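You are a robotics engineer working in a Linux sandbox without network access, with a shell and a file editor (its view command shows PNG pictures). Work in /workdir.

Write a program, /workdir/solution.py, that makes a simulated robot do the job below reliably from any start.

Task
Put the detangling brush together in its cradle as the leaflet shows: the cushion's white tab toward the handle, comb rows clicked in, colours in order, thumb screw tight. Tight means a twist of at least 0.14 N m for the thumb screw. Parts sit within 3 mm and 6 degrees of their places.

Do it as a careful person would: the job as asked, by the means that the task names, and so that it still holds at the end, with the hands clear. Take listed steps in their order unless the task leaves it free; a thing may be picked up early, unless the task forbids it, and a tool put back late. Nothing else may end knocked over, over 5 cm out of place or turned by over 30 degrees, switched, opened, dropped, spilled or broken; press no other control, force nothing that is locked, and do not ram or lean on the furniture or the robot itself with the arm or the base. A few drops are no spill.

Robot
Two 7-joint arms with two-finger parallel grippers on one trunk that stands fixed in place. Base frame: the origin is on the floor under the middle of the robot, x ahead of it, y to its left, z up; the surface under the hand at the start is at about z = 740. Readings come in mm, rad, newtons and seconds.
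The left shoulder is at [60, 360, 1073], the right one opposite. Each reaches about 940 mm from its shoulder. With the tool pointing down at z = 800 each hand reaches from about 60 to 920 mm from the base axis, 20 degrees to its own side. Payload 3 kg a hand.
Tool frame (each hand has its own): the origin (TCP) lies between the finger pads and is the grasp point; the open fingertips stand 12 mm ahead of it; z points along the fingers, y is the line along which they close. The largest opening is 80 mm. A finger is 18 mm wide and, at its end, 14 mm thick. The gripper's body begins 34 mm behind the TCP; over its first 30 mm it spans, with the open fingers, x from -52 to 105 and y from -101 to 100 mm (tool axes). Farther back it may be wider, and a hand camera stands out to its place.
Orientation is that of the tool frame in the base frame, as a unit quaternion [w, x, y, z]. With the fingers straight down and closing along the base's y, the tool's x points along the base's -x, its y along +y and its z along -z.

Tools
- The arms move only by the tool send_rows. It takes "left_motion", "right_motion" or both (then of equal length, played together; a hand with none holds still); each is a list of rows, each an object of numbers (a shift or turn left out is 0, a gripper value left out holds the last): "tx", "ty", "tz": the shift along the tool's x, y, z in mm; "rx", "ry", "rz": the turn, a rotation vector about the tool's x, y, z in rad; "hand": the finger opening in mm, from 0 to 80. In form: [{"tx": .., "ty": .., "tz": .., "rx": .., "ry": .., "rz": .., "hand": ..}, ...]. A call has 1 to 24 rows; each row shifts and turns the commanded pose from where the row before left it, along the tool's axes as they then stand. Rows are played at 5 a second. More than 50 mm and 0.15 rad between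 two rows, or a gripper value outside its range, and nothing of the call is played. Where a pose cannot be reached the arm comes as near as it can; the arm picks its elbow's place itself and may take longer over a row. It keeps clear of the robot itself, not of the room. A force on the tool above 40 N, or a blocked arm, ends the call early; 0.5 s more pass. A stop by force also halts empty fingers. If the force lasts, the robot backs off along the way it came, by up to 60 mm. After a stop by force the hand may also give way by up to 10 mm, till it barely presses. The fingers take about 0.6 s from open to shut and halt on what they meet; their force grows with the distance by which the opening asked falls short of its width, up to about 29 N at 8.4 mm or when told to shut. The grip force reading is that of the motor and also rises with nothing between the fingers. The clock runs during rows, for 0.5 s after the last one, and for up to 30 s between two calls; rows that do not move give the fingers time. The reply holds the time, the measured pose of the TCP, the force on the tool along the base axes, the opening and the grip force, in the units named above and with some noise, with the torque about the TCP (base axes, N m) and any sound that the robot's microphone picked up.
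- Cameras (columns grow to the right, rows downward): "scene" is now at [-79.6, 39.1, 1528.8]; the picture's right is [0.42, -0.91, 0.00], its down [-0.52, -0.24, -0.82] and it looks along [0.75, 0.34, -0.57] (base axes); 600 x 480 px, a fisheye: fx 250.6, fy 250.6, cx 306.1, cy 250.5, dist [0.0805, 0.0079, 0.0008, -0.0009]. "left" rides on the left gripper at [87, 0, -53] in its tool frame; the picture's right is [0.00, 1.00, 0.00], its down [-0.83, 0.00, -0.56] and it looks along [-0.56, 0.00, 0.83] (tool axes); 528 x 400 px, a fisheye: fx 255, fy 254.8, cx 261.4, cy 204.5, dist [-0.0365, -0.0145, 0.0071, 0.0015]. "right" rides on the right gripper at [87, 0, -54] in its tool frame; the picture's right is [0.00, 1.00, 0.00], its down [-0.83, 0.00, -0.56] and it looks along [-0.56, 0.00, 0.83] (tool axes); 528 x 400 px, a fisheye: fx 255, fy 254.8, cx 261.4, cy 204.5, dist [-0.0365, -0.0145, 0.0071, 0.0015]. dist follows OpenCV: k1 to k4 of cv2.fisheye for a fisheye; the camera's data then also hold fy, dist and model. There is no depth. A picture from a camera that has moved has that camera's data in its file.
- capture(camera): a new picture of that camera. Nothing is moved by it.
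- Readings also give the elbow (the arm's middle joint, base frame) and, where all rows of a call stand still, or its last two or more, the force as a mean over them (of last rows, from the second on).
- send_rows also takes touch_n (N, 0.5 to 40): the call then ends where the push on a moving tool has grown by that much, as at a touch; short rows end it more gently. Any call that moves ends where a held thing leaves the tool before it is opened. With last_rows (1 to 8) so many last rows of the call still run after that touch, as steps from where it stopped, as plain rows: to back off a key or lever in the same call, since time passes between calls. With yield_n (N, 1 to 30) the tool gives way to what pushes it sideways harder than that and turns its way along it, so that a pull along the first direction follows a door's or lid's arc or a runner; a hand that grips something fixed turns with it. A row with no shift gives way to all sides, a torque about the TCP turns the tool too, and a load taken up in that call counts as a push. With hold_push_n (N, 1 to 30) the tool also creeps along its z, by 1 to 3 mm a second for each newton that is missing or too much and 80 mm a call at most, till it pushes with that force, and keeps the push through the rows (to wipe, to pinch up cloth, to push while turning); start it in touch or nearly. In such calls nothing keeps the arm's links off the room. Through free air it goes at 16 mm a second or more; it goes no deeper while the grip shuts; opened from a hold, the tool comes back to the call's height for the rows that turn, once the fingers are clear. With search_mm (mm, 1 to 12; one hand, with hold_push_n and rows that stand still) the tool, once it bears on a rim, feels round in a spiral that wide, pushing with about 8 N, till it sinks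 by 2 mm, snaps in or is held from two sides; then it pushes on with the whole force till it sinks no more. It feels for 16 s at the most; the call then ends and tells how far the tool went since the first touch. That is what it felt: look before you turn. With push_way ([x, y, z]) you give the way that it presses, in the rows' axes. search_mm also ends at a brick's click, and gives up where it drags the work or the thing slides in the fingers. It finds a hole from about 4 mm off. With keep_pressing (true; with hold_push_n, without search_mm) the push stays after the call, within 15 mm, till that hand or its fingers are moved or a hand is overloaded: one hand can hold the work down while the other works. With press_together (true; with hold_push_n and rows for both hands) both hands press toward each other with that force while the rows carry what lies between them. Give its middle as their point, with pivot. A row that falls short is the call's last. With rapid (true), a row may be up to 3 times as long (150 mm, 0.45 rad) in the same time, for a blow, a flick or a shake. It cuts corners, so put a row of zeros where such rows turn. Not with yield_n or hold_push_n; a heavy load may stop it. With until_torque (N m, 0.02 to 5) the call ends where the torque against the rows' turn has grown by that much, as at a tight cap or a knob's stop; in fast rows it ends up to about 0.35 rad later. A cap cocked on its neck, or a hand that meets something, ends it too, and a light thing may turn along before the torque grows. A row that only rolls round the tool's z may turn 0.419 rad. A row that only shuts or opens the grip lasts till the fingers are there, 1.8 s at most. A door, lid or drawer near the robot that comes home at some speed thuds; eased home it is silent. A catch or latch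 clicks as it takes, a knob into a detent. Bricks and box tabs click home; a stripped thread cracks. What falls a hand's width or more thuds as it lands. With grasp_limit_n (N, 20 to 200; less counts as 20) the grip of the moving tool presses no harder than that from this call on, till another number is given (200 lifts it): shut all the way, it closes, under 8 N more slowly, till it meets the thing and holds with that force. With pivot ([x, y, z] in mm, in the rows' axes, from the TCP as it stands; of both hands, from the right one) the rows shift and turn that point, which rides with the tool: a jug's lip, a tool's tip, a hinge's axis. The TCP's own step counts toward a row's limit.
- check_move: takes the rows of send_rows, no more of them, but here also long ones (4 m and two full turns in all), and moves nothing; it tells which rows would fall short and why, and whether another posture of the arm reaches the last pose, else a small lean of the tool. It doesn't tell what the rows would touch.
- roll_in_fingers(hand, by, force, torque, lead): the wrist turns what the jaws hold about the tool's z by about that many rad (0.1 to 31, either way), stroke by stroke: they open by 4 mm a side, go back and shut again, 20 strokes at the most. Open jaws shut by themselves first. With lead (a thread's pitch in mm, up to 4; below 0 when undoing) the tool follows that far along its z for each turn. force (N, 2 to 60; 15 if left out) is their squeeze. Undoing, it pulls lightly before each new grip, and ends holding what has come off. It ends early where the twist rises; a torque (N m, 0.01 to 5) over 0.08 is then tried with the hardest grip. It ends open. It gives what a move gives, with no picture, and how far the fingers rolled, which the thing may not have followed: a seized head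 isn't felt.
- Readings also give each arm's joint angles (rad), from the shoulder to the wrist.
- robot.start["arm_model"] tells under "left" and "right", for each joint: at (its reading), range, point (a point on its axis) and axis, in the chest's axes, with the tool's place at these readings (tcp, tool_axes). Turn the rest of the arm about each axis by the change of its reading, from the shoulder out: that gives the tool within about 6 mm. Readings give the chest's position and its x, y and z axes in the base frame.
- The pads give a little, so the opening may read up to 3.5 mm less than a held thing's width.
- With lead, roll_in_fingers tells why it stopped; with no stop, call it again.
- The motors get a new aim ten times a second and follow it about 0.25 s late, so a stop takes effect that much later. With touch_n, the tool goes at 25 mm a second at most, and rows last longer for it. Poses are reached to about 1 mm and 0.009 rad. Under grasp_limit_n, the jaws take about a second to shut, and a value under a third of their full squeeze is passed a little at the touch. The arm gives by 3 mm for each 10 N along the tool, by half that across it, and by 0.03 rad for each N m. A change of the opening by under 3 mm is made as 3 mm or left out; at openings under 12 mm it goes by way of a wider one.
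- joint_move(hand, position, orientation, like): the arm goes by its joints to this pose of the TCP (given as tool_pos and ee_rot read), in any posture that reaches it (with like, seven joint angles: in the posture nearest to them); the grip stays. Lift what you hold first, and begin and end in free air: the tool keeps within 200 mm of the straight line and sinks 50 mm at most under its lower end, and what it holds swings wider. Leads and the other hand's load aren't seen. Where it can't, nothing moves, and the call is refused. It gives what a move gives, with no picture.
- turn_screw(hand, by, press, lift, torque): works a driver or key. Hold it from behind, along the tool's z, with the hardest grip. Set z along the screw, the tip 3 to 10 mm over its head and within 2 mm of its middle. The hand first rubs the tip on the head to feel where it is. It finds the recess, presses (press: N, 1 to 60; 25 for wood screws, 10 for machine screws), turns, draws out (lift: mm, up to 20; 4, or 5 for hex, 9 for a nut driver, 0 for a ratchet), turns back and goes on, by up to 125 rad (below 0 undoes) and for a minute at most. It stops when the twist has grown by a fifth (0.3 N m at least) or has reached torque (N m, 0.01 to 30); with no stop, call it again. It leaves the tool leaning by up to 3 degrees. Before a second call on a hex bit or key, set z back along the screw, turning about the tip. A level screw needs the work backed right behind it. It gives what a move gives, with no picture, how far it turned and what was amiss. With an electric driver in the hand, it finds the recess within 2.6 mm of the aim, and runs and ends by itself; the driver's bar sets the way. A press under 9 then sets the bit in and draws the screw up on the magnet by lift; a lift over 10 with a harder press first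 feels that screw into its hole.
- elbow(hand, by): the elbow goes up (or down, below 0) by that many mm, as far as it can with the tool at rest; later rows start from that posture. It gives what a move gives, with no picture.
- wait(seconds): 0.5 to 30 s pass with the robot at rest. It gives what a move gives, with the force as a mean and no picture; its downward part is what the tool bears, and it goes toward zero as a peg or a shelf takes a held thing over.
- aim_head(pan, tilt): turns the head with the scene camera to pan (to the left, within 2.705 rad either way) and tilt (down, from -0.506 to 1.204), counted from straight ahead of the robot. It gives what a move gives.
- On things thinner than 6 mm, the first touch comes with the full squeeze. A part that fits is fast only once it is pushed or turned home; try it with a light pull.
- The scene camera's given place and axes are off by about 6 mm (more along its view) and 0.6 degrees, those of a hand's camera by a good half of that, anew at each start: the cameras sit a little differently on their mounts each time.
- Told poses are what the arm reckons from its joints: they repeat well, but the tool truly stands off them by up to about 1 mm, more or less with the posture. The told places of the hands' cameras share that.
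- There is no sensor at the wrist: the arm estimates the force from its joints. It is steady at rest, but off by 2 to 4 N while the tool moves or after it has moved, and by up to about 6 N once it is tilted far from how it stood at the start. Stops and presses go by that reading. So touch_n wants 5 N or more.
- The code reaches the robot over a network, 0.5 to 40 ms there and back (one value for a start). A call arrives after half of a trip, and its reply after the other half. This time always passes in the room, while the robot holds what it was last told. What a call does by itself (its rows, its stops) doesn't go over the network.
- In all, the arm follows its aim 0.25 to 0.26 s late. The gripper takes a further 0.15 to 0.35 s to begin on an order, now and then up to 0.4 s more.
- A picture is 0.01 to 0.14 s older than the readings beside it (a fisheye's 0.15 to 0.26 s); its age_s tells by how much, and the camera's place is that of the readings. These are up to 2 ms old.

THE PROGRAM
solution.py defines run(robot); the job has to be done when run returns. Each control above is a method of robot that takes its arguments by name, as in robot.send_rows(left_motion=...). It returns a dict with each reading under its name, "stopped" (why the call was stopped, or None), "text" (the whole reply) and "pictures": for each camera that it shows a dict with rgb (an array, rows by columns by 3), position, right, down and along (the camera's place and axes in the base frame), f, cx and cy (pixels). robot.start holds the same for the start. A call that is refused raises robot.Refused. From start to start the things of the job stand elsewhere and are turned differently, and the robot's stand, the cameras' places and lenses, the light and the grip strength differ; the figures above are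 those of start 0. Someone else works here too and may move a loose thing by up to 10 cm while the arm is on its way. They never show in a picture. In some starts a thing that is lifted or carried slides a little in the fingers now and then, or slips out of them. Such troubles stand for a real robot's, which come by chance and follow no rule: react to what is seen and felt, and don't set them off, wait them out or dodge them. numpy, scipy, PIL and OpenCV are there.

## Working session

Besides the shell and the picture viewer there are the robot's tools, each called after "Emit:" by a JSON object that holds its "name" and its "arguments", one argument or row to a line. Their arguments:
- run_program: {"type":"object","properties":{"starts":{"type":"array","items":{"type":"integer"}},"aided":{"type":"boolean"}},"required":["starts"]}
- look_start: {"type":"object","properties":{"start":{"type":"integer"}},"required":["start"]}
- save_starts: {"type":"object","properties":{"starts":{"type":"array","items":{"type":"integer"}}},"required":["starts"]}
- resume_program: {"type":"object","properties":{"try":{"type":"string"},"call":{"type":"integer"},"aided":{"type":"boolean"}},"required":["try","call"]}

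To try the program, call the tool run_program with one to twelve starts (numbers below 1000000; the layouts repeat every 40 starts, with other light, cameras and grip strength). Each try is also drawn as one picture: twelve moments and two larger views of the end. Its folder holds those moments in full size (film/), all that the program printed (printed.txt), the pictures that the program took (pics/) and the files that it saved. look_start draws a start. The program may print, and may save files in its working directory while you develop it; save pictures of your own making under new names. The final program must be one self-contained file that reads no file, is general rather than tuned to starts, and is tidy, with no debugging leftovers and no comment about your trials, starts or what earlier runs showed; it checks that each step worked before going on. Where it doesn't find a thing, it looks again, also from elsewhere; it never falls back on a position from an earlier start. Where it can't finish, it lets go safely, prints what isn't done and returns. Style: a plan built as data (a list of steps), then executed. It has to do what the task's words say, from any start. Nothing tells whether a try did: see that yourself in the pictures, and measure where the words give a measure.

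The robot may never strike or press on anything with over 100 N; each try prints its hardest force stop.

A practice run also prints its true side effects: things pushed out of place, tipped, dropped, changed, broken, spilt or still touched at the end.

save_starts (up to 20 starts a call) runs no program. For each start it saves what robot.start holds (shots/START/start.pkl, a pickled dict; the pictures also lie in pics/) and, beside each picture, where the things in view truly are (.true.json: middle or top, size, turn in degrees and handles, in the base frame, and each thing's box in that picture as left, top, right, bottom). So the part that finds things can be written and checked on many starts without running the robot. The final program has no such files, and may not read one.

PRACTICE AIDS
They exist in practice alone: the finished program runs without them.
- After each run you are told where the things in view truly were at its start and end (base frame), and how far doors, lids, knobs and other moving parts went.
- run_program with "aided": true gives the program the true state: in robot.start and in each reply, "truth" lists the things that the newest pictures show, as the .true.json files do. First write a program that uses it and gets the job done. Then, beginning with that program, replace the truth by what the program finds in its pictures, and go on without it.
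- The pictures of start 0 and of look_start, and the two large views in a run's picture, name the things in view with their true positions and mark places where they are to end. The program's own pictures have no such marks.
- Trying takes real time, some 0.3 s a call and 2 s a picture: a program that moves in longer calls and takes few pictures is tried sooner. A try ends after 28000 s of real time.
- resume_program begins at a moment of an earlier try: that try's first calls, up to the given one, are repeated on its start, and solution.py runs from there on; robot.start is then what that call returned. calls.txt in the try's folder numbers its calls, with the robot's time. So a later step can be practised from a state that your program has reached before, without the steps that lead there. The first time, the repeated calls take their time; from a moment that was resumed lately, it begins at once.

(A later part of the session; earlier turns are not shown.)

```bash
cd /workdir && cat dev/src/d_vision* dev/src/e_arm*
```

```text
# ---------------------------------------------------------------- pictures

WOOD = np.array([188.0, 156.0, 112.0])      # every picture is balanced so that the table has this colour

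BAND = 10.0                                 # width of the border round a thing that should not have its tone

# tone: middle and half width of the hue, then the ranges of saturation and value
TONES = {
    'red': (3, 11, (0.42, 1.5), (0.12, 2.0)),
    'orange': (23, 8, (0.64, 1.5), (0.42, 2.0)),
    'yellow': (49, 9, (0.48, 1.5), (0.20, 2.0)),
    'green': (112, 40, (0.22, 1.5), (0.10, 2.0)),
    'blue': (213, 32, (0.22, 1.5), (0.12, 2.0)),
    'pink': (-20, 16, (0.24, 0.75), (0.15, 2.0)),
    'purple': (277, 30, (0.14, 1.5), (0.08, 2.0)),
    'brown': (21, 8, (0.30, 0.80), (0.05, 0.62)),
    'black': (0, 400, (-1.0, 0.32), (-1.0, 0.40)),
    'white': (0, 400, (-1.0, 0.23), (0.45, 2.0)),
    'steel': (0, 400, (-1.0, 0.30), (0.10, 2.0)),
    'wood': (34, 9, (0.20, 0.68), (0.25, 2.0)),
}


def ramp(values, width):
    return np.clip(values / width + 0.5, 0, 1)


def sample(image, pixels):
    """Values of an image at fractional pixels."""
    if not pixels.size:
        return np.zeros(pixels.shape[:-1] + image.shape[2:])
    flat = pixels.reshape(1, -1, 2).astype(np.float32)
    parts = [cv2.remap(image, flat[:, start:start + 30000], None, cv2.INTER_LINEAR, borderMode=cv2.BORDER_REPLICATE)[0]
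             for start in range(0, flat.shape[1], 30000)]
    return np.concatenate(parts).reshape(pixels.shape[:-1] + image.shape[2:])


class View:
    """One picture of a hand camera. `mount` is that camera's correction, shared by all its views."""

    def __init__(self, picture, tool, opening, mount):
        self.lens = picture
        self.tool, self.opening, self.mount = tool, opening, mount
        axes = np.column_stack([picture['right'], picture['down'], picture['along']])
        self.told = pose(picture['position'], Rotation.from_matrix(axes).as_matrix())
        self.clear = self.clear_pixels()
        self.rgb = self.balanced(np.asarray(picture['rgb'], np.float32))
        self.hsv = cv2.cvtColor(cv2.GaussianBlur(self.rgb, (0, 0), 0.6) / 255, cv2.COLOR_RGB2HSV)
        self.smooth = cv2.GaussianBlur(np.sqrt(self.rgb + 6) * 16, (0, 0), 0.6)
        self.maps = {}

    def camera(self, mount=None):
        return self.told @ small_pose(self.mount if mount is None else mount)

    def project(self, points, mount=None):
        local = apply(inverse(self.camera(mount)), points)
        spread = np.maximum(np.hypot(local[..., 0], local[..., 1]), 1e-9)
        angle = np.minimum(np.arctan2(spread, local[..., 2]), 1.5)
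        bent = angle * np.polyval([*self.lens['dist'][::-1], 1.0], angle ** 2) / spread
        return np.stack([self.lens['cx'] + self.lens['f'] * bent * local[..., 0],
                         self.lens['cy'] + self.lens['fy'] * bent * local[..., 1]], -1)

    def ground(self, pixels, height):
        """Where the rays through these pixels meet a level plane."""
        flat = (np.asarray(pixels, float) - (self.lens['cx'], self.lens['cy'])) / (self.lens['f'], self.lens['fy'])
        bent = np.maximum(np.linalg.norm(flat, axis=-1, keepdims=True), 1e-9)
        angle = bent
        for _ in range(5):
            angle = bent / np.polyval([*self.lens['dist'][::-1], 1.0], angle ** 2)
        camera = self.camera()
        rays = np.concatenate([flat / bent * np.sin(angle), np.cos(angle)], -1) @ camera[:3, :3].T
        return camera[:3, 3] + rays * (height - camera[2, 3]) / np.minimum(rays[..., 2:], -1e-3)

    def paint(self, image, corners, value=1):
        """Fill the outlines of convex bodies, each given by its corners in the base frame."""
        for points in corners:
            pixels = np.clip(self.project(points), -2000, 2000)
            cv2.fillConvexPoly(image, cv2.convexHull(np.round(pixels * 16).astype(np.int32)), value, shift=4)
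        return image

    def clear_pixels(self):
        """1 where the picture shows the room and not the lens's rim, the gripper or its fingers."""
        rows, columns = self.lens['rgb'].shape[:2]
        v, u = np.mgrid[:rows, :columns]
        u, v = (u - self.lens['cx']) / self.lens['f'], (v - self.lens['cy']) / self.lens['f']
        clear = ((np.hypot(u, v) < 0.99) & (v < 0.66 - 0.28 * u ** 2)).astype(np.uint8)
        pieces = [shell(np.subtract(low, 0.6), np.add(high, 0.6), 50) + LEFT * self.opening / 2 for low, high in FINGER]
        return self.paint(clear, [apply(self.tool, piece * (1, side, 1)) for piece in pieces for side in (-1, 1)], 0)

    def balanced(self, rgb):
        hsv = cv2.cvtColor(rgb / 255, cv2.COLOR_RGB2HSV)
        wood = (self.clear > 0) & (np.abs(hsv[..., 0] - 36) < 11) & (np.abs(hsv[..., 1] - 0.42) < 0.2) & (hsv[..., 2] > 0.25)
        return rgb * (WOOD / np.median(rgb[wood], axis=0)).astype(np.float32) if wood.sum() > 2000 else rgb

    def likeness(self, tone):
        """From 0 to 1, how much each pixel has this tone."""
        if tone not in self.maps:
            hue, width, (pale, vivid), (dark, bright) = TONES[tone]
            h, s, v = cv2.split(self.hsv)
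            if pale > 0.4:      # glare pales a vivid colour, but brightens it as well
                s = s * np.clip(1.45 * v, 1.0, 1.2)
            self.maps[tone] = (ramp(width - np.abs(wrap(h - hue)), 6) * ramp(s - pale, 0.12) * ramp(vivid - s, 0.12)
                               * ramp(v - dark, 0.12) * ramp(bright - v, 0.12)).astype(np.float32)
        return self.maps[tone]

    def shows(self, pixels):
        inside = ((pixels > 1) & (pixels < np.array(self.clear.shape[::-1]) - 2)).all(-1)
        return inside & (sample(self.clear, pixels) > 0)


class Thing:
    """A shape at a pose. `slack` is how far a fit may move it: three shifts and three turns along `axes`."""

    def __init__(self, shape, where, slack=None, axes=LEVEL):
        self.shape, self.pose, self.axes = shape, where, axes
        self.slack = None if slack is None else np.array(slack, float)

    @property
    def middle(self):
        return apply(self.pose, self.shape.box.mean(0))

    def corners(self):
        return [apply(self.pose, points) for points in self.shape.corners]

    def skin(self, every=1):
        return apply(self.pose, self.shape.skin[0][::every])

    def distance(self, points):
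        return self.shape.distance(apply(inverse(self.pose), points))

    def hides(self, points, eye):
        local = inverse(self.pose)
        starts = apply(local, points)
        return self.shape.blocks_rays(starts, unit(apply(local, eye) - starts), near=1.0)

    def overlap(self, view):
        """From 0 to 1, how well the outline covers a patch of the thing's tone; None if it is out of view."""
        pixels = view.project(apply(self.pose, self.shape.body))
        if view.shows(pixels).mean() < 0.6:
            return None
        scale = view.lens['f'] / np.linalg.norm(view.camera()[:3, 3] - self.middle)
        inside, band = stamp(pixels[:, ::-1], view.clear.shape, self.shape.spacing / 2 * scale, BAND * scale)
        band *= 1 - cv2.dilate(inside, np.ones((3, 3), np.uint8), iterations=round(1.5 * scale))
        like = view.likeness(self.shape.tone) * view.clear
        return float((like * inside).sum() / ((inside * view.clear).sum() + 1.5 * (like * band).sum()))

    def support(self, view, others=()):
        """From 0 to 1, the share of the thing's visible edges that the view bears out."""
        points, _, found, weight = match_edges(view, self, others, 1.5)
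        misses = np.linalg.norm(view.project(apply(self.pose, points)) - found, axis=1)
        return float(((weight > 0.08) & (misses < 1.0)).sum() / max(len(points), 20))

    def marks(self, view):
        """From 0 to 1, how well the view shows the thing's pieces of another tone where they should be."""
        points, tones = self.shape.skin
        marked = tones != self.shape.tone
        if not marked.any():
            return 0.0
        points = apply(self.pose, points[marked])
        pixels = view.project(points[~self.hides(points, view.camera()[:3, 3])])
        return float((sample(view.likeness(tones[marked][0]), pixels) * view.shows(pixels)).sum() / (len(pixels) + 20))


def stamp(spots, size, spacing, width):
    """Masks of the area that these spots dot and of a band round it."""
    spots = np.round(spots).astype(int)
    spots = spots[((spots >= 0) & (spots < size)).all(1)]
    inside = np.zeros(size, np.uint8)
    inside[spots[:, 0], spots[:, 1]] = 1
    close, wide = (np.ones((2 * round(reach) + 1,) * 2, np.uint8) for reach in (spacing / 2 + 0.2, width))
    inside = cv2.morphologyEx(inside, cv2.MORPH_CLOSE, close)
    return inside.astype(np.float32), (cv2.dilate(inside, wide) - inside).astype(np.float32)


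def sightings(view, shape, rest, centre, spans, grain, turns):
    """Slide and turn a shape's outline over the surface at `centre`: (overlap, pose), the best first."""
    points = apply(resting(shape, rest, np.zeros(3)), shape.body)
    level = points[:, 2].mean()
    cells = lattice(*[np.arange(-span, span, grain) for span in spans], level)
    pixels = view.project(centre + cells)
    like = sample(view.likeness(shape.tone), pixels) * view.shows(pixels)
    if like.sum() * grain ** 2 < 80:
        return []
    sight = view.camera()[:3, 3] - centre
    parallax = (level - points[:, 2:]) * sight[:2] / sight[2]
    size = int((np.linalg.norm(points[:, :2], axis=1).max() + np.abs(parallax).max() + BAND) / grain) + 1
    found = []
    for yaw in range(0, 360, turns):
        spots = (points[:, :2] @ turn('z', yaw)[:2, :2].T + parallax) / grain + size
        inside, band = stamp(spots, (2 * size + 1,) * 2, shape.spacing / 2 / grain, BAND / grain)
        covered, spilt = (cv2.filter2D(like, -1, mask, borderType=cv2.BORDER_CONSTANT) for mask in (inside, band))
        overlap = covered / (inside.sum() + spilt)
        for _ in range(3):
            best = np.unravel_index(overlap.argmax(), overlap.shape)
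            found.append((float(overlap[best]), resting(shape, turn('z', yaw) @ rest, centre + cells[best] * (1, 1, 0))))
            cv2.circle(overlap, tuple(map(int, best[::-1])), size, 0, -1)
    return ranked(found)


def ranked(entries):
    return sorted(entries, key=lambda entry: -entry[0])


def distinct(entries, differ, count):
    """The best few entries that differ from all better ones."""
    taken = []
    for entry in ranked(entries):
        if len(taken) < count and all(differ(entry, other) for other in taken):
            taken.append(entry)
    return taken


def match_edges(view, thing, others, reach):
    """Look across each visible edge of a thing for the step in the picture.

    Returns the edge points (own frame), their normals and found places in the picture, and a weight each.
    """
    eye = view.camera()[:3, 3]
    points, tangents, across, owner, rim = thing.shape.visible_edges(apply(inverse(thing.pose), eye))
    world = apply(thing.pose, points)
    pixels = view.project(world)
    along = unit(view.project(apply(thing.pose, points + 0.2 * tangents)) - pixels)
    normals = along[:, ::-1] * (1, -1)
    outward = view.project(apply(thing.pose, points + 0.2 * across)) - pixels
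    normals *= np.where((normals * outward).sum(1) < 0, -1, 1)[:, None]
    keep = view.shows(pixels + 2 * normals) & view.shows(pixels - 2 * normals)
    for other in others:
        keep[keep] = ~other.hides(world[keep], eye)
    points, pixels, along, normals, owner, rim = (c[keep] for c in (points, pixels, along, normals, owner, rim))
    if not len(points):
        return points, normals, pixels, np.zeros(0)

    offsets = np.arange(-reach - 2.5, reach + 2.6, 0.5)
    grid = (pixels[:, None, None] + offsets[None, :, None, None] * normals[:, None, None]
            + np.array([-1.0, 0, 1])[None, None, :, None] * along[:, None, None])
    profile = sample(view.smooth, grid).mean(2)
    step = np.linalg.norm(profile[:, 2:] - profile[:, :-2], axis=2)
    tones = np.array([block.tone for block in thing.shape.blocks])[owner]
    like = np.zeros(profile.shape[:2])
    for tone in set(tones):
        like[tones == tone] = sample(view.likeness(tone), grid[tones == tone]).mean(2)
    before, middle, after = step[:, 2:-4], step[:, 3:-3], step[:, 4:-2]
    inner, outer = like[:, :-8], like[:, 8:]
    fits = np.where(rim[:, None], np.clip(inner - outer, 0, 1) + 0.05 * inner, 0.5 * np.maximum(inner, outer) + 0.05)
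    places = offsets[4:-4]
    score = ((middle >= before) & (middle > after)) * middle / (middle + 12) * fits
    best = (score * np.exp(-0.5 * (places / reach) ** 2)).argmax(1)
    pick = np.arange(len(best)), best
    bend = np.minimum(before[pick] - 2 * middle[pick] + after[pick], -1e-6)
    found = places[best] + 0.25 * np.clip((before[pick] - after[pick]) / bend, -1, 1)
    return points, normals, pixels + found[:, None] * normals, score[pick]


def fit(thing, views, others=(), reaches=(5, 3, 2, 1.5), mount_slack=None):
    """Move a thing till its edges lie on those in the views; with `mount_slack`, the camera's mount too."""
    start, mount = thing.pose, views[0].mount
    slack = np.concatenate([thing.slack, mount_slack or []])
    state = np.concatenate([np.zeros(6), mount if mount_slack else []])
    probes = np.diag([0.01] * 3 + [1e-4] * 3)

    def misses(view, points, normals, found, step=0.0, shift=0.0):
        placed = apply(nudged(start, state[:6] + step, thing.axes), points)
        return ((view.project(placed, view.mount + shift) - found) * normals).sum(1)

    for reach in reaches:
        matches = [(view, *match_edges(view, thing, others, reach)) for view in views]
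        for _ in range(3):
            matrix, vector = np.diag(slack ** -2.0), -state / slack ** 2
            for *match, weight in matches:
                miss = misses(*match)
                slopes = [(misses(*match, step=probe) - miss) / probe.sum() for probe in probes]
                if mount_slack:
                    slopes += [(misses(*match, shift=probe) - miss) / probe.sum() for probe in probes]
                trusted = np.array(slopes) * weight / (1 + (miss / (0.4 * reach)) ** 2) ** 2
                matrix += trusted @ np.transpose(slopes)
                vector -= trusted @ miss
            state += np.linalg.solve(matrix, vector)
            if mount_slack:
                mount[:] = state[6:]
        thing.pose = nudged(start, state[:6], thing.axes)
    return thing

# ---------------------------------------------------------------- arms

DOWN = np.diag([-1.0, 1.0, -1.0])       # fingers straight down, camera toward the robot
ROW_SHIFT, ROW_TURN, ROWS_PER_CALL = 45.0, 0.14, 24
ROW_KEYS = 'tx', 'ty', 'tz', 'rx', 'ry', 'rz'
REST = [{'tx': 0.0}]


def upright(position, yaw, tilt=0.0):
    """Tool pose with the fingers down; `tilt` leans it about its y so that the camera rises."""
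    return pose(position, turn('z', yaw) @ DOWN @ turn('y', tilt))


def yaw_and_lean(rotation):
    """A tool orientation as a yaw in degrees followed by a lean (rotation vector, base axes)."""
    axis = np.cross(-UP, rotation[:, 2])
    lean = unit(axis) * np.arctan2(np.linalg.norm(axis), -rotation[2, 2])
    return heading(Rotation.from_rotvec(-lean).apply(-rotation[:, 0])), lean


class Stopped(Exception):
    """A step did not work out; the text says what was seen or felt."""


class Arm:
    """One arm with its gripper and camera."""

    def __init__(self, robot, name, readings):
        self.robot, self.name, self.readings = robot, name, readings
        self.side = 1 if name == 'left' else -1
        self.shoulder = np.array(robot.start['chest position']) + robot.start['arm_model'][name]['point'][0]
        self.mount = np.zeros(6)
        self.aim, self.doubt = self.tool, 1.0

    @property
    def tool(self):
        w, x, y, z = self.readings[self.name + '_ee_rot']
        return pose(self.readings[self.name + '_tool_pos'], Rotation.from_quat([x, y, z, w]).as_matrix())

    @property
    def opening(self):
        return self.readings[self.name + '_opening']

    @property
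    def force(self):
        return np.array(self.readings[self.name + '_contact_force'])

    def call(self, control, **arguments):
        """A control after which the commanded pose is taken from the readings."""
        reply = getattr(self.robot, control)(**arguments)
        self.readings.update(reply)
        self.aim, self.doubt = self.tool, 1.0
        return reply

    def send(self, rows, **options):
        """Play rows in as many calls as they need; the last reply is returned.

        The joints move in steps, so the tool stands a little off its commanded pose. That pose is
        therefore followed through the rows and drawn only gradually toward the readings.
        """
        for start in range(0, len(rows), ROWS_PER_CALL):
            batch, aim, doubt = rows[start:start + ROWS_PER_CALL], self.aim, self.doubt
            for row in batch:
                aim = aim @ small_pose([row.get(key, 0.0) for key in ROW_KEYS])
            doubt += (gap(aim, self.aim)[0] / 300) ** 2
            reply = self.call('send_rows', **{self.name + '_motion': batch}, **options)
            if reply['stopped']:
                break
            if 'hold_push_n' not in options and max(gap(aim, self.tool)) < 2.5:
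                change = inverse(aim) @ self.tool
                gain = doubt / (doubt + 1)
                self.aim, self.doubt = aim @ small_pose(gain * pose_step(change)), gain
        return reply

    def twist(self, tool):
        """The wrist's turn from the arm's plane in degrees, on the side on which the joint allows it."""
        offset = yaw_and_lean(tool[:3, :3])[0] - heading(tool[:3, 3] - self.shoulder)
        return wrap(offset + 45 * self.side) - 45 * self.side

    def reaches(self, tool, spare=6.0):
        """Whether a pose lies well within the arm's stretch and the wrist's turn."""
        flange = tool[:3, 3] - 207 * tool[:3, 2] - self.shoulder
        along = flange @ tool[:3, 2]
        stretch = np.hypot(along, np.sqrt(max(flange @ flange - along ** 2, 0)) - 88)
        lean = np.degrees(np.linalg.norm(yaw_and_lean(tool[:3, :3])[1]))
        return stretch < 719 - spare and abs(self.twist(tool) + 45 * self.side) < 149 - lean

    def path(self, start, goal, step):
        """Poses along a straight line from `start` on, with the wrist turning the way its joint allows."""
        leans = [yaw_and_lean(end[:3, :3])[1] for end in (start, goal)]
        yaws = [self.twist(end) + heading(end[:3, 3] - self.shoulder) for end in (start, goal)]
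        swing = np.hypot(np.radians(yaws[1] - yaws[0]), np.linalg.norm(leans[1] - leans[0]))
        count = int(max(1, np.ceil(gap(start, goal)[0] / step), np.ceil(1.1 * swing / ROW_TURN)))
        return [pose(start[:3, 3] + share * (goal[:3, 3] - start[:3, 3]),
                     Rotation.from_rotvec(leans[0] + share * (leans[1] - leans[0])).as_matrix()
                     @ turn('z', yaws[0] + share * (yaws[1] - yaws[0])) @ DOWN)
                for share in np.linspace(0, 1, count + 1)]

    def move(self, goal, opening=None, step=ROW_SHIFT, rest=0, **options):
        """Go to a tool pose on a straight line."""
        path = self.path(self.aim, goal, step)
        rows = [dict(zip(ROW_KEYS, map(float, pose_step(inverse(last) @ here)))) for last, here in zip(path, path[1:])]
        if opening is not None:
            rows[0]['hand'] = float(opening)
        return self.send(rows + REST * rest, **options)

    def go(self, goal, **options):
        """A move that is to meet nothing."""
        stopped = self.move(goal, **options)['stopped']
        if stopped:
            raise Stopped(f'the {self.name} arm was stopped: {stopped}')

    def grip(self, opening, **options):
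        return self.send([{'hand': float(opening)}] + REST * 2, **options)

    def look(self):
        picture = self.robot.capture(camera=self.name)['pictures'][self.name]
        return View(picture, self.tool, self.opening, self.mount)
```

```bash
cd /workdir && cat dev/src/f_bench* dev/src/g_plan*
```

```text
# ---------------------------------------------------------------- the bench

ON_TABLE = [4, 4, 0.01, 1e-4, 1e-4, 0.15]       # slack of a thing that lies flat
PROPPED = [4, 4, 4, 0.15, 0.15, 0.15]           # slack of a thing that may lean on another
WORK_AREA = (330, 430)                          # half spans round the brush in which parts are sought
CLOSE = 260.0                                   # nearness from which a view shows how a part lies
LEAST_OVERLAP = 0.35
LEAFLET_LEAN = 33.0                             # degrees from upright

Sighting = namedtuple('Sighting', 'merit overlap pose views')
NOT_SEEN = Sighting(0.0, 0.0, None, [])


class Part(Thing):
    """A thing of the kit. Its pose is None while it is in a hand or isn't found."""

    def __init__(self, name):
        self.name, self.kind = name, KIT[name]
        super().__init__(self.kind.shape, None)
        self.views = []         # the closest views of it since it last moved
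        self.sure = False       # whether it has been seen from close by, or put down, since
        self.fitted = False
        self.failed = []        # grasps that didn't work, in its own frame
        self.place = None       # where it was last known to be

    def forget(self):
        if self.pose is not None:
            self.place = self.middle
        self.pose, self.views, self.sure = None, [], False

    @property
    def rest(self):
        return nearest_rest(self.kind, self.pose)


def nearness(view, point):
    """The distance from which a view shows a point, counting a slanting look as farther."""
    sight = view.camera()[:3, 3] - point
    return np.linalg.norm(sight) ** 1.5 / max(sight[2], 1.0) ** 0.5 if view.shows(view.project([point]))[0] else np.inf


def closest(views, point):
    """The three views that show a point best, less those that are much worse than the first."""
    views = sorted(views, key=lambda view: nearness(view, point))[:3]
    return [view for view in views if nearness(view, point) < 2.5 * nearness(views[0], point)]


class Bench:
    """What the pictures have told of the table: the kit, the leaflet behind it and other things."""

    def __init__(self):
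        self.table = TABLE_HEIGHT
        self.parts = {name: Part(name) for name in KIT}
        self.back = self.parts['brush back']
        self.leaflet = None                                     # a point of its foot and the way behind it
        self.clutter, self.large = np.zeros((0, 2)), np.zeros(0, bool)
        self.wood = None                                        # outline of the wooden top

    def things(self, *without):
        """All that has a known place, but for those named."""
        known = [part for part in self.parts.values() if part.pose is not None and part not in without]
        return known + [Thing(CRADLE, self.back.pose)] * (self.back in known)

    def loose(self):
        return [part for part in self.parts.values() if part.kind.seat and not part.fitted]

    def surface(self, part):
        return self.table + (BACK.box[0, 2] if part is self.back else 0.0)

    def home(self, part):
        return self.parts[part.kind.seat].pose @ part.kind.home

    def on_brush(self, part):
        """Whether a loose part lies over the brush's head or the hole for the screw."""
        x, y, z = apply(inverse(self.back.pose), part.skin(5)).T
        return bool(((z > POCKET_FLOOR - 2) & ((np.abs(x) < 53) & (np.abs(y) < 29) | (np.hypot(x - SCREW_HOLE, y) < 18))).any())

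    def before_leaflet(self, points):
        """How far points lie before the foot of the leaflet."""
        return np.inf if self.leaflet is None else (self.leaflet[0] - points[..., :2]) @ self.leaflet[1]

    def on_wood(self, point):
        """How far a point lies inside the wooden top."""
        return cv2.pointPolygonTest(self.wood, (float(point[0]), float(point[1])), True)

    def settled(self, part, guess, views, reaches):
        """A guess at a part's pose fitted to views: flat on the table and, where it meets something, leaning too."""
        others = self.things(part)
        flat = fit(Thing(part.shape, laid_flat(part.kind, guess, self.surface(part)), ON_TABLE), views, others, reaches)
        depth = -min([other.distance(flat.skin(5)).min() for other in others] if part in self.loose() else [99])
        fits = [flat] if depth < 2 else []
        if depth > -0.5:
            leaning = fit(Thing(part.shape, guess, PROPPED), views, others, reaches)
            leaning.pose = shifted(leaning.pose, UP * max(0.0, self.table - leaning.skin(5)[:, 2].min()))
            fits.append(leaning)
        return fits

    def identify(self, part, views, place, guesses=()):
        """The likeliest pose of a part near a place, by the first view and any others that agree with it."""
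        view, others = views[0], self.things(part)
        close = nearness(view, place) < CLOSE
        span = np.ptp(part.shape.box, axis=0).max() / 2 + 30
        centre = np.array([*place[:2], self.surface(part)])
        found = ranked((overlap * (0.85 if number else 1.0), guess)
                       for number, rest in enumerate(part.kind.rests[:3 if close else 2])
                       for overlap, guess in sightings(view, part.shape, rest, centre, (span, span), span / 40, 6))
        found = distinct(found, lambda a, b: gap(a[1], b[1])[1] > 40, 5 if close else 2)
        guesses = [*guesses, *(guess for overlap, guess in found if overlap > max(0.2, 0.7 * found[0][0]))]

        def judged(thing, used):
            overlap = thing.overlap(view) or 0.0
            agreement = np.mean([thing.overlap(other) or 0.0 for other in used[1:]] or [0.4])
            rest = nearest_rest(part.kind, thing.pose)
            merit = (overlap + close * thing.support(view, others) + 0.5 * thing.marks(view) + 0.4 * agreement
                     - 0.1 * (rest.number > 0) - 0.05 * (rest.degrees > 0.1))
            return Sighting(merit, overlap, rest.pose, used)

        trials = ranked(judged(thing, [view]) for guess in guesses
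                        for thing in self.settled(part, guess, [view], (6, 4, 2.5, 1.5)))
        if len(views) > 1:
            trials += [judged(thing, views) for trial in trials[:4]
                       for thing in self.settled(part, trial.pose, views, (5, 3, 2, 1.5))]
        return ranked(trials + [NOT_SEEN])[0]

    def likelihood(self, part, place):
        """Less than 1 for a place where something else would explain a patch of the part's tone."""
        alike = [thing for thing in self.things(part) if thing.shape.tone == part.shape.tone]
        taken = (any(thing.distance(place[None])[0] < 10 for thing in alike)
                 or (np.linalg.norm(self.clutter[self.large] - place[:2], axis=1) < 8).any())
        return 0.0 if self.before_leaflet(place) < 0 else 0.55 if taken else 1.0

    def find(self, part, views, centre=None, spans=WORK_AREA):
        """Seek a part in these views, the newest last; its pose is None if they don't show it."""
        centre = np.array([*(self.back.middle if centre is None else centre)[:2], self.surface(part)])
        found = [(overlap, np.append(apply(guess, part.shape.box.mean(0))[:2], centre[2])) for view in views
                 for overlap, guess in sightings(view, part.shape, part.kind.rests[0], centre, spans, 3.0, 15)
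                 if overlap > 0.15]
        found = ranked((overlap * self.likelihood(part, place), place) for overlap, place in found)
        trials = [(LEAST_OVERLAP, NOT_SEEN)]
        for overlap, place in distinct(found, lambda a, b: np.linalg.norm(a[1] - b[1]) > 30, 3):
            gone = [index for index, view in enumerate(views) if self.shows_empty(view, part, place)]
            since = closest(views[max(gone, default=-1) + 1:], place)
            if since and overlap > 0.6 * found[0][0]:
                sighting = self.identify(part, since, place)
                trials.append((sighting.overlap * self.likelihood(part, place), sighting))
        part.forget()
        _, _, part.pose, part.views = ranked(trials)[0][1]
        return part.pose is not None

    def in_sight(self, view, points, *without):
        """Whether a view shows most of these points, with nothing in the way."""
        seen = view.shows(view.project(points))
        for thing in self.things(*without):
            seen[seen] = ~thing.hides(points[seen], view.camera()[:3, 3])
        return seen.mean() > 0.7

    def shows_empty(self, view, part, place):
        """Whether a view has a clear sight of a place and shows none of the part's tone there."""
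        span = min(np.ptp(part.shape.box, axis=0)[1], 60) / 2 + 4
        points = place + lattice(*[np.linspace(-span, span, 12)] * 2, 6).reshape(-1, 3)
        return (nearness(view, place) < 700 and self.in_sight(view, points, part)
                and sample(view.likeness(part.shape.tone), view.project(points)).mean() < 0.03)

    def observe(self, view, target=None):
        """Bring the loose parts up to date with a new view; it was aimed at the target."""
        for part in self.loose():
            if part.pose is None or part is not target and not self.in_sight(view, part.skin(60), part):
                continue
            distance, overlap = nearness(view, part.middle), part.overlap(view)
            if distance > 2 * CLOSE or overlap is None:
                continue
            best = min([nearness(other, part.middle) for other in part.views], default=0.0)
            if part is target or distance < min(CLOSE, 0.7 * best) or overlap < (0.3 if distance < CLOSE else 0.1):
                earlier = [other for other in closest(part.views + [view], part.middle) if other is not view]
                sighting = self.identify(part, [view] + earlier[:2], part.middle, [part.pose])
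                if sighting.overlap < LEAST_OVERLAP:
                    self.find(part, [view], part.middle, (140, 140))
                else:
                    part.sure &= near(sighting.pose, part.rest.pose, 5, 360) or part is target
                    part.pose, part.views = sighting.pose, sighting.views

    def refit_brush(self, view, *before):
        """Fit the brush and what lies in it to a close view; `before` are things that hide some of it."""
        for part in (self.back, self.parts['cushion'], self.parts['frame']):
            if part is self.back or part.fitted:
                part.pose, play, reaches = (part.pose, 3.0, (4, 2.5, 1.5)) if part is self.back else (self.home(part), 1.2, (2, 1.5))
                others = self.things(part) + list(before)
                seen = fit(Thing(part.shape, part.pose, ON_TABLE), [view], others, reaches)
                if seen.support(view, others) > 0.3 and near(seen.pose, part.pose, play, 1.5):
                    part.pose = seen.pose

    def check_fitted(self, part, view):
        """Take a part as fitted if this view shows it in its place."""
        others = self.things(part)
        seen = fit(Thing(part.shape, part.pose, [2, 2, 2, 0.05, 0.05, 0.05]), [view], others, (4, 2.5, 1.5))
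        if seen.support(view, others) < 0.3 or not near(seen.pose, part.pose, 3, 5):
            part.sure = False
            raise Stopped(f'the {part.name} does not sit in its place')
        part.fitted = True

    def find_leaflet(self, views):
        """Find the line behind the brush at which the wood gives way to white paper."""
        best = 0.0
        for yaw in np.arange(-8.0, 8.1, 1.0):
            axes = turn('z', yaw) @ self.back.pose[:3, :3]
            points = self.back.pose[:3, 3] + lattice(np.arange(-130, 131, 10), np.arange(150, 360), 0) @ axes.T
            paper, count = 0.0, 1e-6
            for view in views:
                pixels = view.project(points)
                seen = view.shows(pixels)
                paper += (seen * sample(view.likeness('white') - view.likeness('wood'), pixels)).sum(0)
                count += seen.sum(0)
            rise = np.convolve(paper / count, np.r_[np.ones(6), -np.ones(6)], 'valid')
            if rise.max() > best:
                best, self.leaflet = rise.max(), (points[len(points) // 2, rise.argmax() + 5, :2], axes[:2, 1])

    def find_clutter(self, views):
        """Note the wooden top, the spots that coloured things outside the kit take up, and which are large."""
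        points = lattice(np.arange(-280, 300, 4), np.arange(-560, 560, 4), 0) + [*self.back.middle[:2], self.table]
        foreign, wood, count = 0.0, 0.0, 1e-6
        for view in views:
            known = view.paint(np.zeros_like(view.clear), [c for thing in self.things() for c in thing.corners()])
            vivid = ramp(view.hsv[..., 1] - 0.33, 0.1) * ramp(view.hsv[..., 2] - 0.12, 0.1) * (1 - view.likeness('wood'))
            pixels = view.project(points)
            seen = view.shows(pixels)
            foreign += seen * sample(vivid * (1 - cv2.dilate(known, np.ones((7, 7), np.uint8))), pixels)
            wood += seen * sample(view.likeness('wood') * (view.hsv[..., 2] > 0.45), pixels)
            count += seen
        self.wood = cv2.convexHull(points[ndimage.binary_opening(wood / count > 0.6, np.ones((9, 9)))][:, :2].astype(np.float32))
        taken = ndimage.binary_opening((foreign / count > 0.55) & (self.before_leaflet(points) > 0), np.ones((3, 3)))
        labels, _ = ndimage.label(ndimage.binary_closing(taken, np.ones((3, 3))))
        self.clutter, self.large = points[labels > 0][:, :2], np.bincount(labels.ravel())[labels[labels > 0]] > 170

    def take_stock(self, views):
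        """Find all that isn't yet known in views of the whole table."""
        if self.leaflet is None:
            self.find_leaflet(views)
        for parts in ([self.parts['rack'], self.parts['holder']], self.loose()):
            for part in parts:
                if part.pose is None:
                    self.find(part, views)
            self.find_clutter(views)

# ---------------------------------------------------------------- choosing the next move

LOW_CLUTTER, TALL_CLUTTER = 42.0, 150.0     # heights taken for things outside the kit; large ones may be tall
MARGINS = 5.0, 3.5, 2.5, 1.5                # room on each side of a finger, the most wished for first
PITCHES = 0, 10, -10, 20, -20, 30, -30
TIP_FROM, TIP_TO = 51, -35                  # the pitches between which the hand can tip a part on the table
STEEP_YAWS = 90, 75, 105, 60, 120           # the right hand's yaws at such a pitch
STAGE, SIDING = (-170, -130), (-150, 160)   # from the brush: where parts are turned, and where they are put aside

# A move takes a part by `grasp` (the tool's pose in the part's frame) and brings it to the pose `goal`.
Move = namedtuple('Move', 'purpose part arm grasp width margin goal')


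class Relief:
    """A height map of the table with these things on it, in cells of a millimetre."""
    SIZE = np.array([800, 1500])

    def __init__(self, bench, things, large=LOW_CLUTTER):
        self.origin = bench.back.middle[:2] - self.SIZE / 2
        heights = np.zeros(self.SIZE, np.float32)
        np.maximum.at(heights, self.cells(bench.clutter), np.where(bench.large, large, LOW_CLUTTER))
        heights = cv2.dilate(heights, np.ones((7, 7), np.uint8))
        behind = 6 - bench.before_leaflet(np.moveaxis(np.indices(self.SIZE), 0, -1) + self.origin)
        heights = np.maximum(heights, behind / np.tan(np.radians(LEAFLET_LEAN))).astype(np.float32) + bench.table
        for thing in things:
            points = thing.skin()
            np.maximum.at(heights, self.cells(points), points[:, 2] + 1)
        self.maps = {0: heights}

    def cells(self, points):
        return tuple(np.clip(np.round(points[..., :2] - self.origin), 0, self.SIZE - 1).astype(int).T)

    def clearance(self, points, margin):
        """The least height of these points over whatever lies within `margin` of them."""
        if margin not in self.maps:
            span = np.arange(-int(margin), int(margin) + 1)
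            self.maps[margin] = cv2.dilate(self.maps[0], (np.hypot(span, span[:, None]) <= margin).astype(np.uint8))
        return float((points[:, 2] - self.maps[margin][self.cells(points)]).min())

    def room(self, tool, opening, margin):
        """How far the hand could sink from this pose."""
        return min(self.clearance(apply(tool, finger_points(opening)), margin),
                   self.clearance(apply(tool, GRIPPER_POINTS), max(margin, 8)))


def grasp_pose(where, hold, flip, pitch):
    """The tool's pose for a hold from above on a part at `where`; None if the hold's line is too steep."""
    across = flip * where[:3, :3] @ hold.axis
    if abs(across[2]) > 0.5:
        return None
    ahead = unit(np.cross(UP, across))
    down = np.cross(ahead, across)
    rotation = np.column_stack([ahead, across, down]) @ turn('y', pitch)
    touch = rotation @ (-9 * np.clip(pitch / 40, -1, 1), 0, 12)
    lowest = max(rotation @ (side * 9, 0, 12) @ down for side in (-1, 1))
    return pose(apply(where, hold.point) - touch + down * (touch @ down - lowest + hold.depth), rotation)


class Planner:
    """Finds the move that brings one part nearer to its place, with the other things lying as they do now."""

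    def __init__(self, bench, arms, part, *without):
        self.bench, self.arms, self.part, self.kind = bench, arms, part, part.kind
        self.others = bench.things(part, *without)
        self.relief = Relief(bench, self.others)

    @cached_property
    def loose_relief(self):
        return Relief(self.bench, [thing for thing in self.others if thing in self.bench.loose()])

    def grasps(self, where, holds, pitches):
        """The ways to take the part at `where` that have reach and room, the best first, as moves with no goal."""
        options = []
        for hold, flip, pitch in product(holds, (1, -1), pitches):
            tool = grasp_pose(where, hold, flip, pitch)
            steep = pitch > max(PITCHES)
            if tool is None or steep and abs(wrap(yaw_and_lean(tool[:3, :3])[0] - STEEP_YAWS[0])) > 40:
                continue
            grasp = inverse(where) @ tool
            cost = hold.cost + 0.25 * abs(pitch) + 15 * sum(near(grasp, other, 6, 15) for other in self.part.failed)
            for number, arm in enumerate(self.arms[:1] if steep else self.arms):
                if arm.reaches(tool):
                    handy = cost + 4 * number + abs(arm.twist(tool) + 45 * arm.side) / 90
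                    options += [(3 * margin - handy, Move(None, self.part, arm, grasp, hold.width, margin, None))
                                for margin in (MARGINS[:1] if steep else MARGINS)]
        return (move for _, move in ranked(options) if self.has_room(where, move, move.margin))

    def has_room(self, where, move, margin):
        return self.relief.room(where @ move.grasp, move.width + 2 * move.margin, margin) > 0.5

    def fitting(self, where):
        """Straight into its seat, with the camera over the brush's handle if the part allows."""
        rest = nearest_rest(self.kind, where)
        if rest.number != self.kind.ready or rest.degrees > 12:
            return None
        homes = [self.bench.home(self.part) @ pose(rotation=twin) for twin in twins(self.kind.symmetry)]
        for move in self.grasps(where, [self.kind.hold], [self.kind.pitch]):
            goal = max(homes, key=lambda home: (home @ move.grasp)[:3, 0] @ self.bench.back.pose[:3, 0])
            tool = goal @ move.grasp
            if tool[2, 2] < -0.7 and move.arm.reaches(tool) and self.loose_relief.room(tool, move.width + 8, 3.5) > 0.5:
                return move._replace(purpose='fit', goal=goal)

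    def tipping(self, where):
        """A quarter turn about the line of the fingers, toward the way of lying from which it is fitted."""
        now = nearest_rest(self.kind, where)
        if now.number == self.kind.ready or now.degrees > 12:
            return None
        place = [*apply(where, self.kind.shape.box.mean(0))[:2], self.bench.table]
        for move in self.grasps(where, [hold for hold in self.kind.holds if hold.cost < 15], [TIP_FROM]):
            turned = (where @ move.grasp)[:3, :3] @ turn('y', TIP_TO - TIP_FROM) @ move.grasp[:3, :3].T
            goal = resting(self.kind.shape, turned, place)
            then, tool = nearest_rest(self.kind, goal), goal @ move.grasp
            if (then.degrees < 8 and then.number in {self.kind.ready, 0} - {now.number}
                    and move.arm.reaches(tool) and self.relief.room(tool, move.width + 16, move.margin) > 0.5):
                return move._replace(purpose='tip', goal=goal)

    def onward(self, where):
        return self.fitting(where) or self.tipping(where)

    def free_poses(self, where, offset):
        """Poses on free wood near an offset from the brush, lying as at `where`, those with most room first."""
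        wished = self.bench.back.pose[:3, 3] + [*offset, 0]
        places = (wished + lattice(np.arange(-60, 101, 20), np.arange(-160, 161, 20), 0)).reshape(-1, 3)
        free = cv2.distanceTransform((self.relief.maps[0] < self.bench.table + 1).astype(np.uint8), cv2.DIST_L2, 3)
        merits = np.minimum(free[self.relief.cells(places)], 125) - 0.15 * np.linalg.norm(places - wished, axis=1)
        entries = [(merit, place) for merit, place in zip(merits, places) if self.bench.on_wood(place) > 50]
        rest = nearest_rest(self.kind, where)
        yaws = STEEP_YAWS if self.kind.symmetry < 360 else (-90, -45, -135, 0, 180)
        poses = [resting(self.kind.shape, turn('z', yaw) @ self.kind.rests[rest.number], place) @ inverse(rest.pose) @ where
                 for _, place in distinct(entries, lambda a, b: np.linalg.norm(a[1] - b[1]) > 30, 8) for yaw in yaws]
        return [goal for goal in poses if self.relief.clearance(apply(goal, self.kind.shape.skin[0]), 8) > -1]

    def placing(self, moves, goals):
        """The first of these moves that can end at one of these poses, or a few mm over it."""
        for move, goal in ((move, goal) for move in moves for goal in goals):
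            if move.arm.reaches(goal @ move.grasp):
                room = self.relief.room(goal @ move.grasp, move.width + 10, MARGINS[0])
                if room > -5:
                    return move._replace(purpose='shift', goal=shifted(goal, UP * max(0.0, 1 - room)))

    def shifting(self, offset):
        """To a free place, if possible one from which it can go on."""
        goals = self.free_poses(self.part.pose, offset)
        handy = [goal for goal in goals if self.onward(goal)] if offset == STAGE else []
        return self.placing(self.grasps(self.part.pose, self.kind.holds, PITCHES), handy or goals)

    def best(self):
        return self.onward(self.part.pose) or self.shifting(STAGE)


def next_move(bench, arms, part):
    """A move for the part, or one that first takes away what lies on it, on its seat or in the fingers' way."""
    others = [other for other in bench.loose() if other is not part and other.pose is not None]
    distances = {other: part.distance(other.skin(5)).min() for other in others}
    for other in others:
        if distances[other] < 1 and other.rest.degrees > 5 or bench.on_brush(other):
            move = Planner(bench, arms, other).shifting(SIDING)
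            if move:
                return move
    move = Planner(bench, arms, part).best()
    for other in sorted(others, key=distances.get):
        if move is None and distances[other] < 60 and Planner(bench, arms, part, other).best():
            move = Planner(bench, arms, other).shifting(SIDING)
    return move
```

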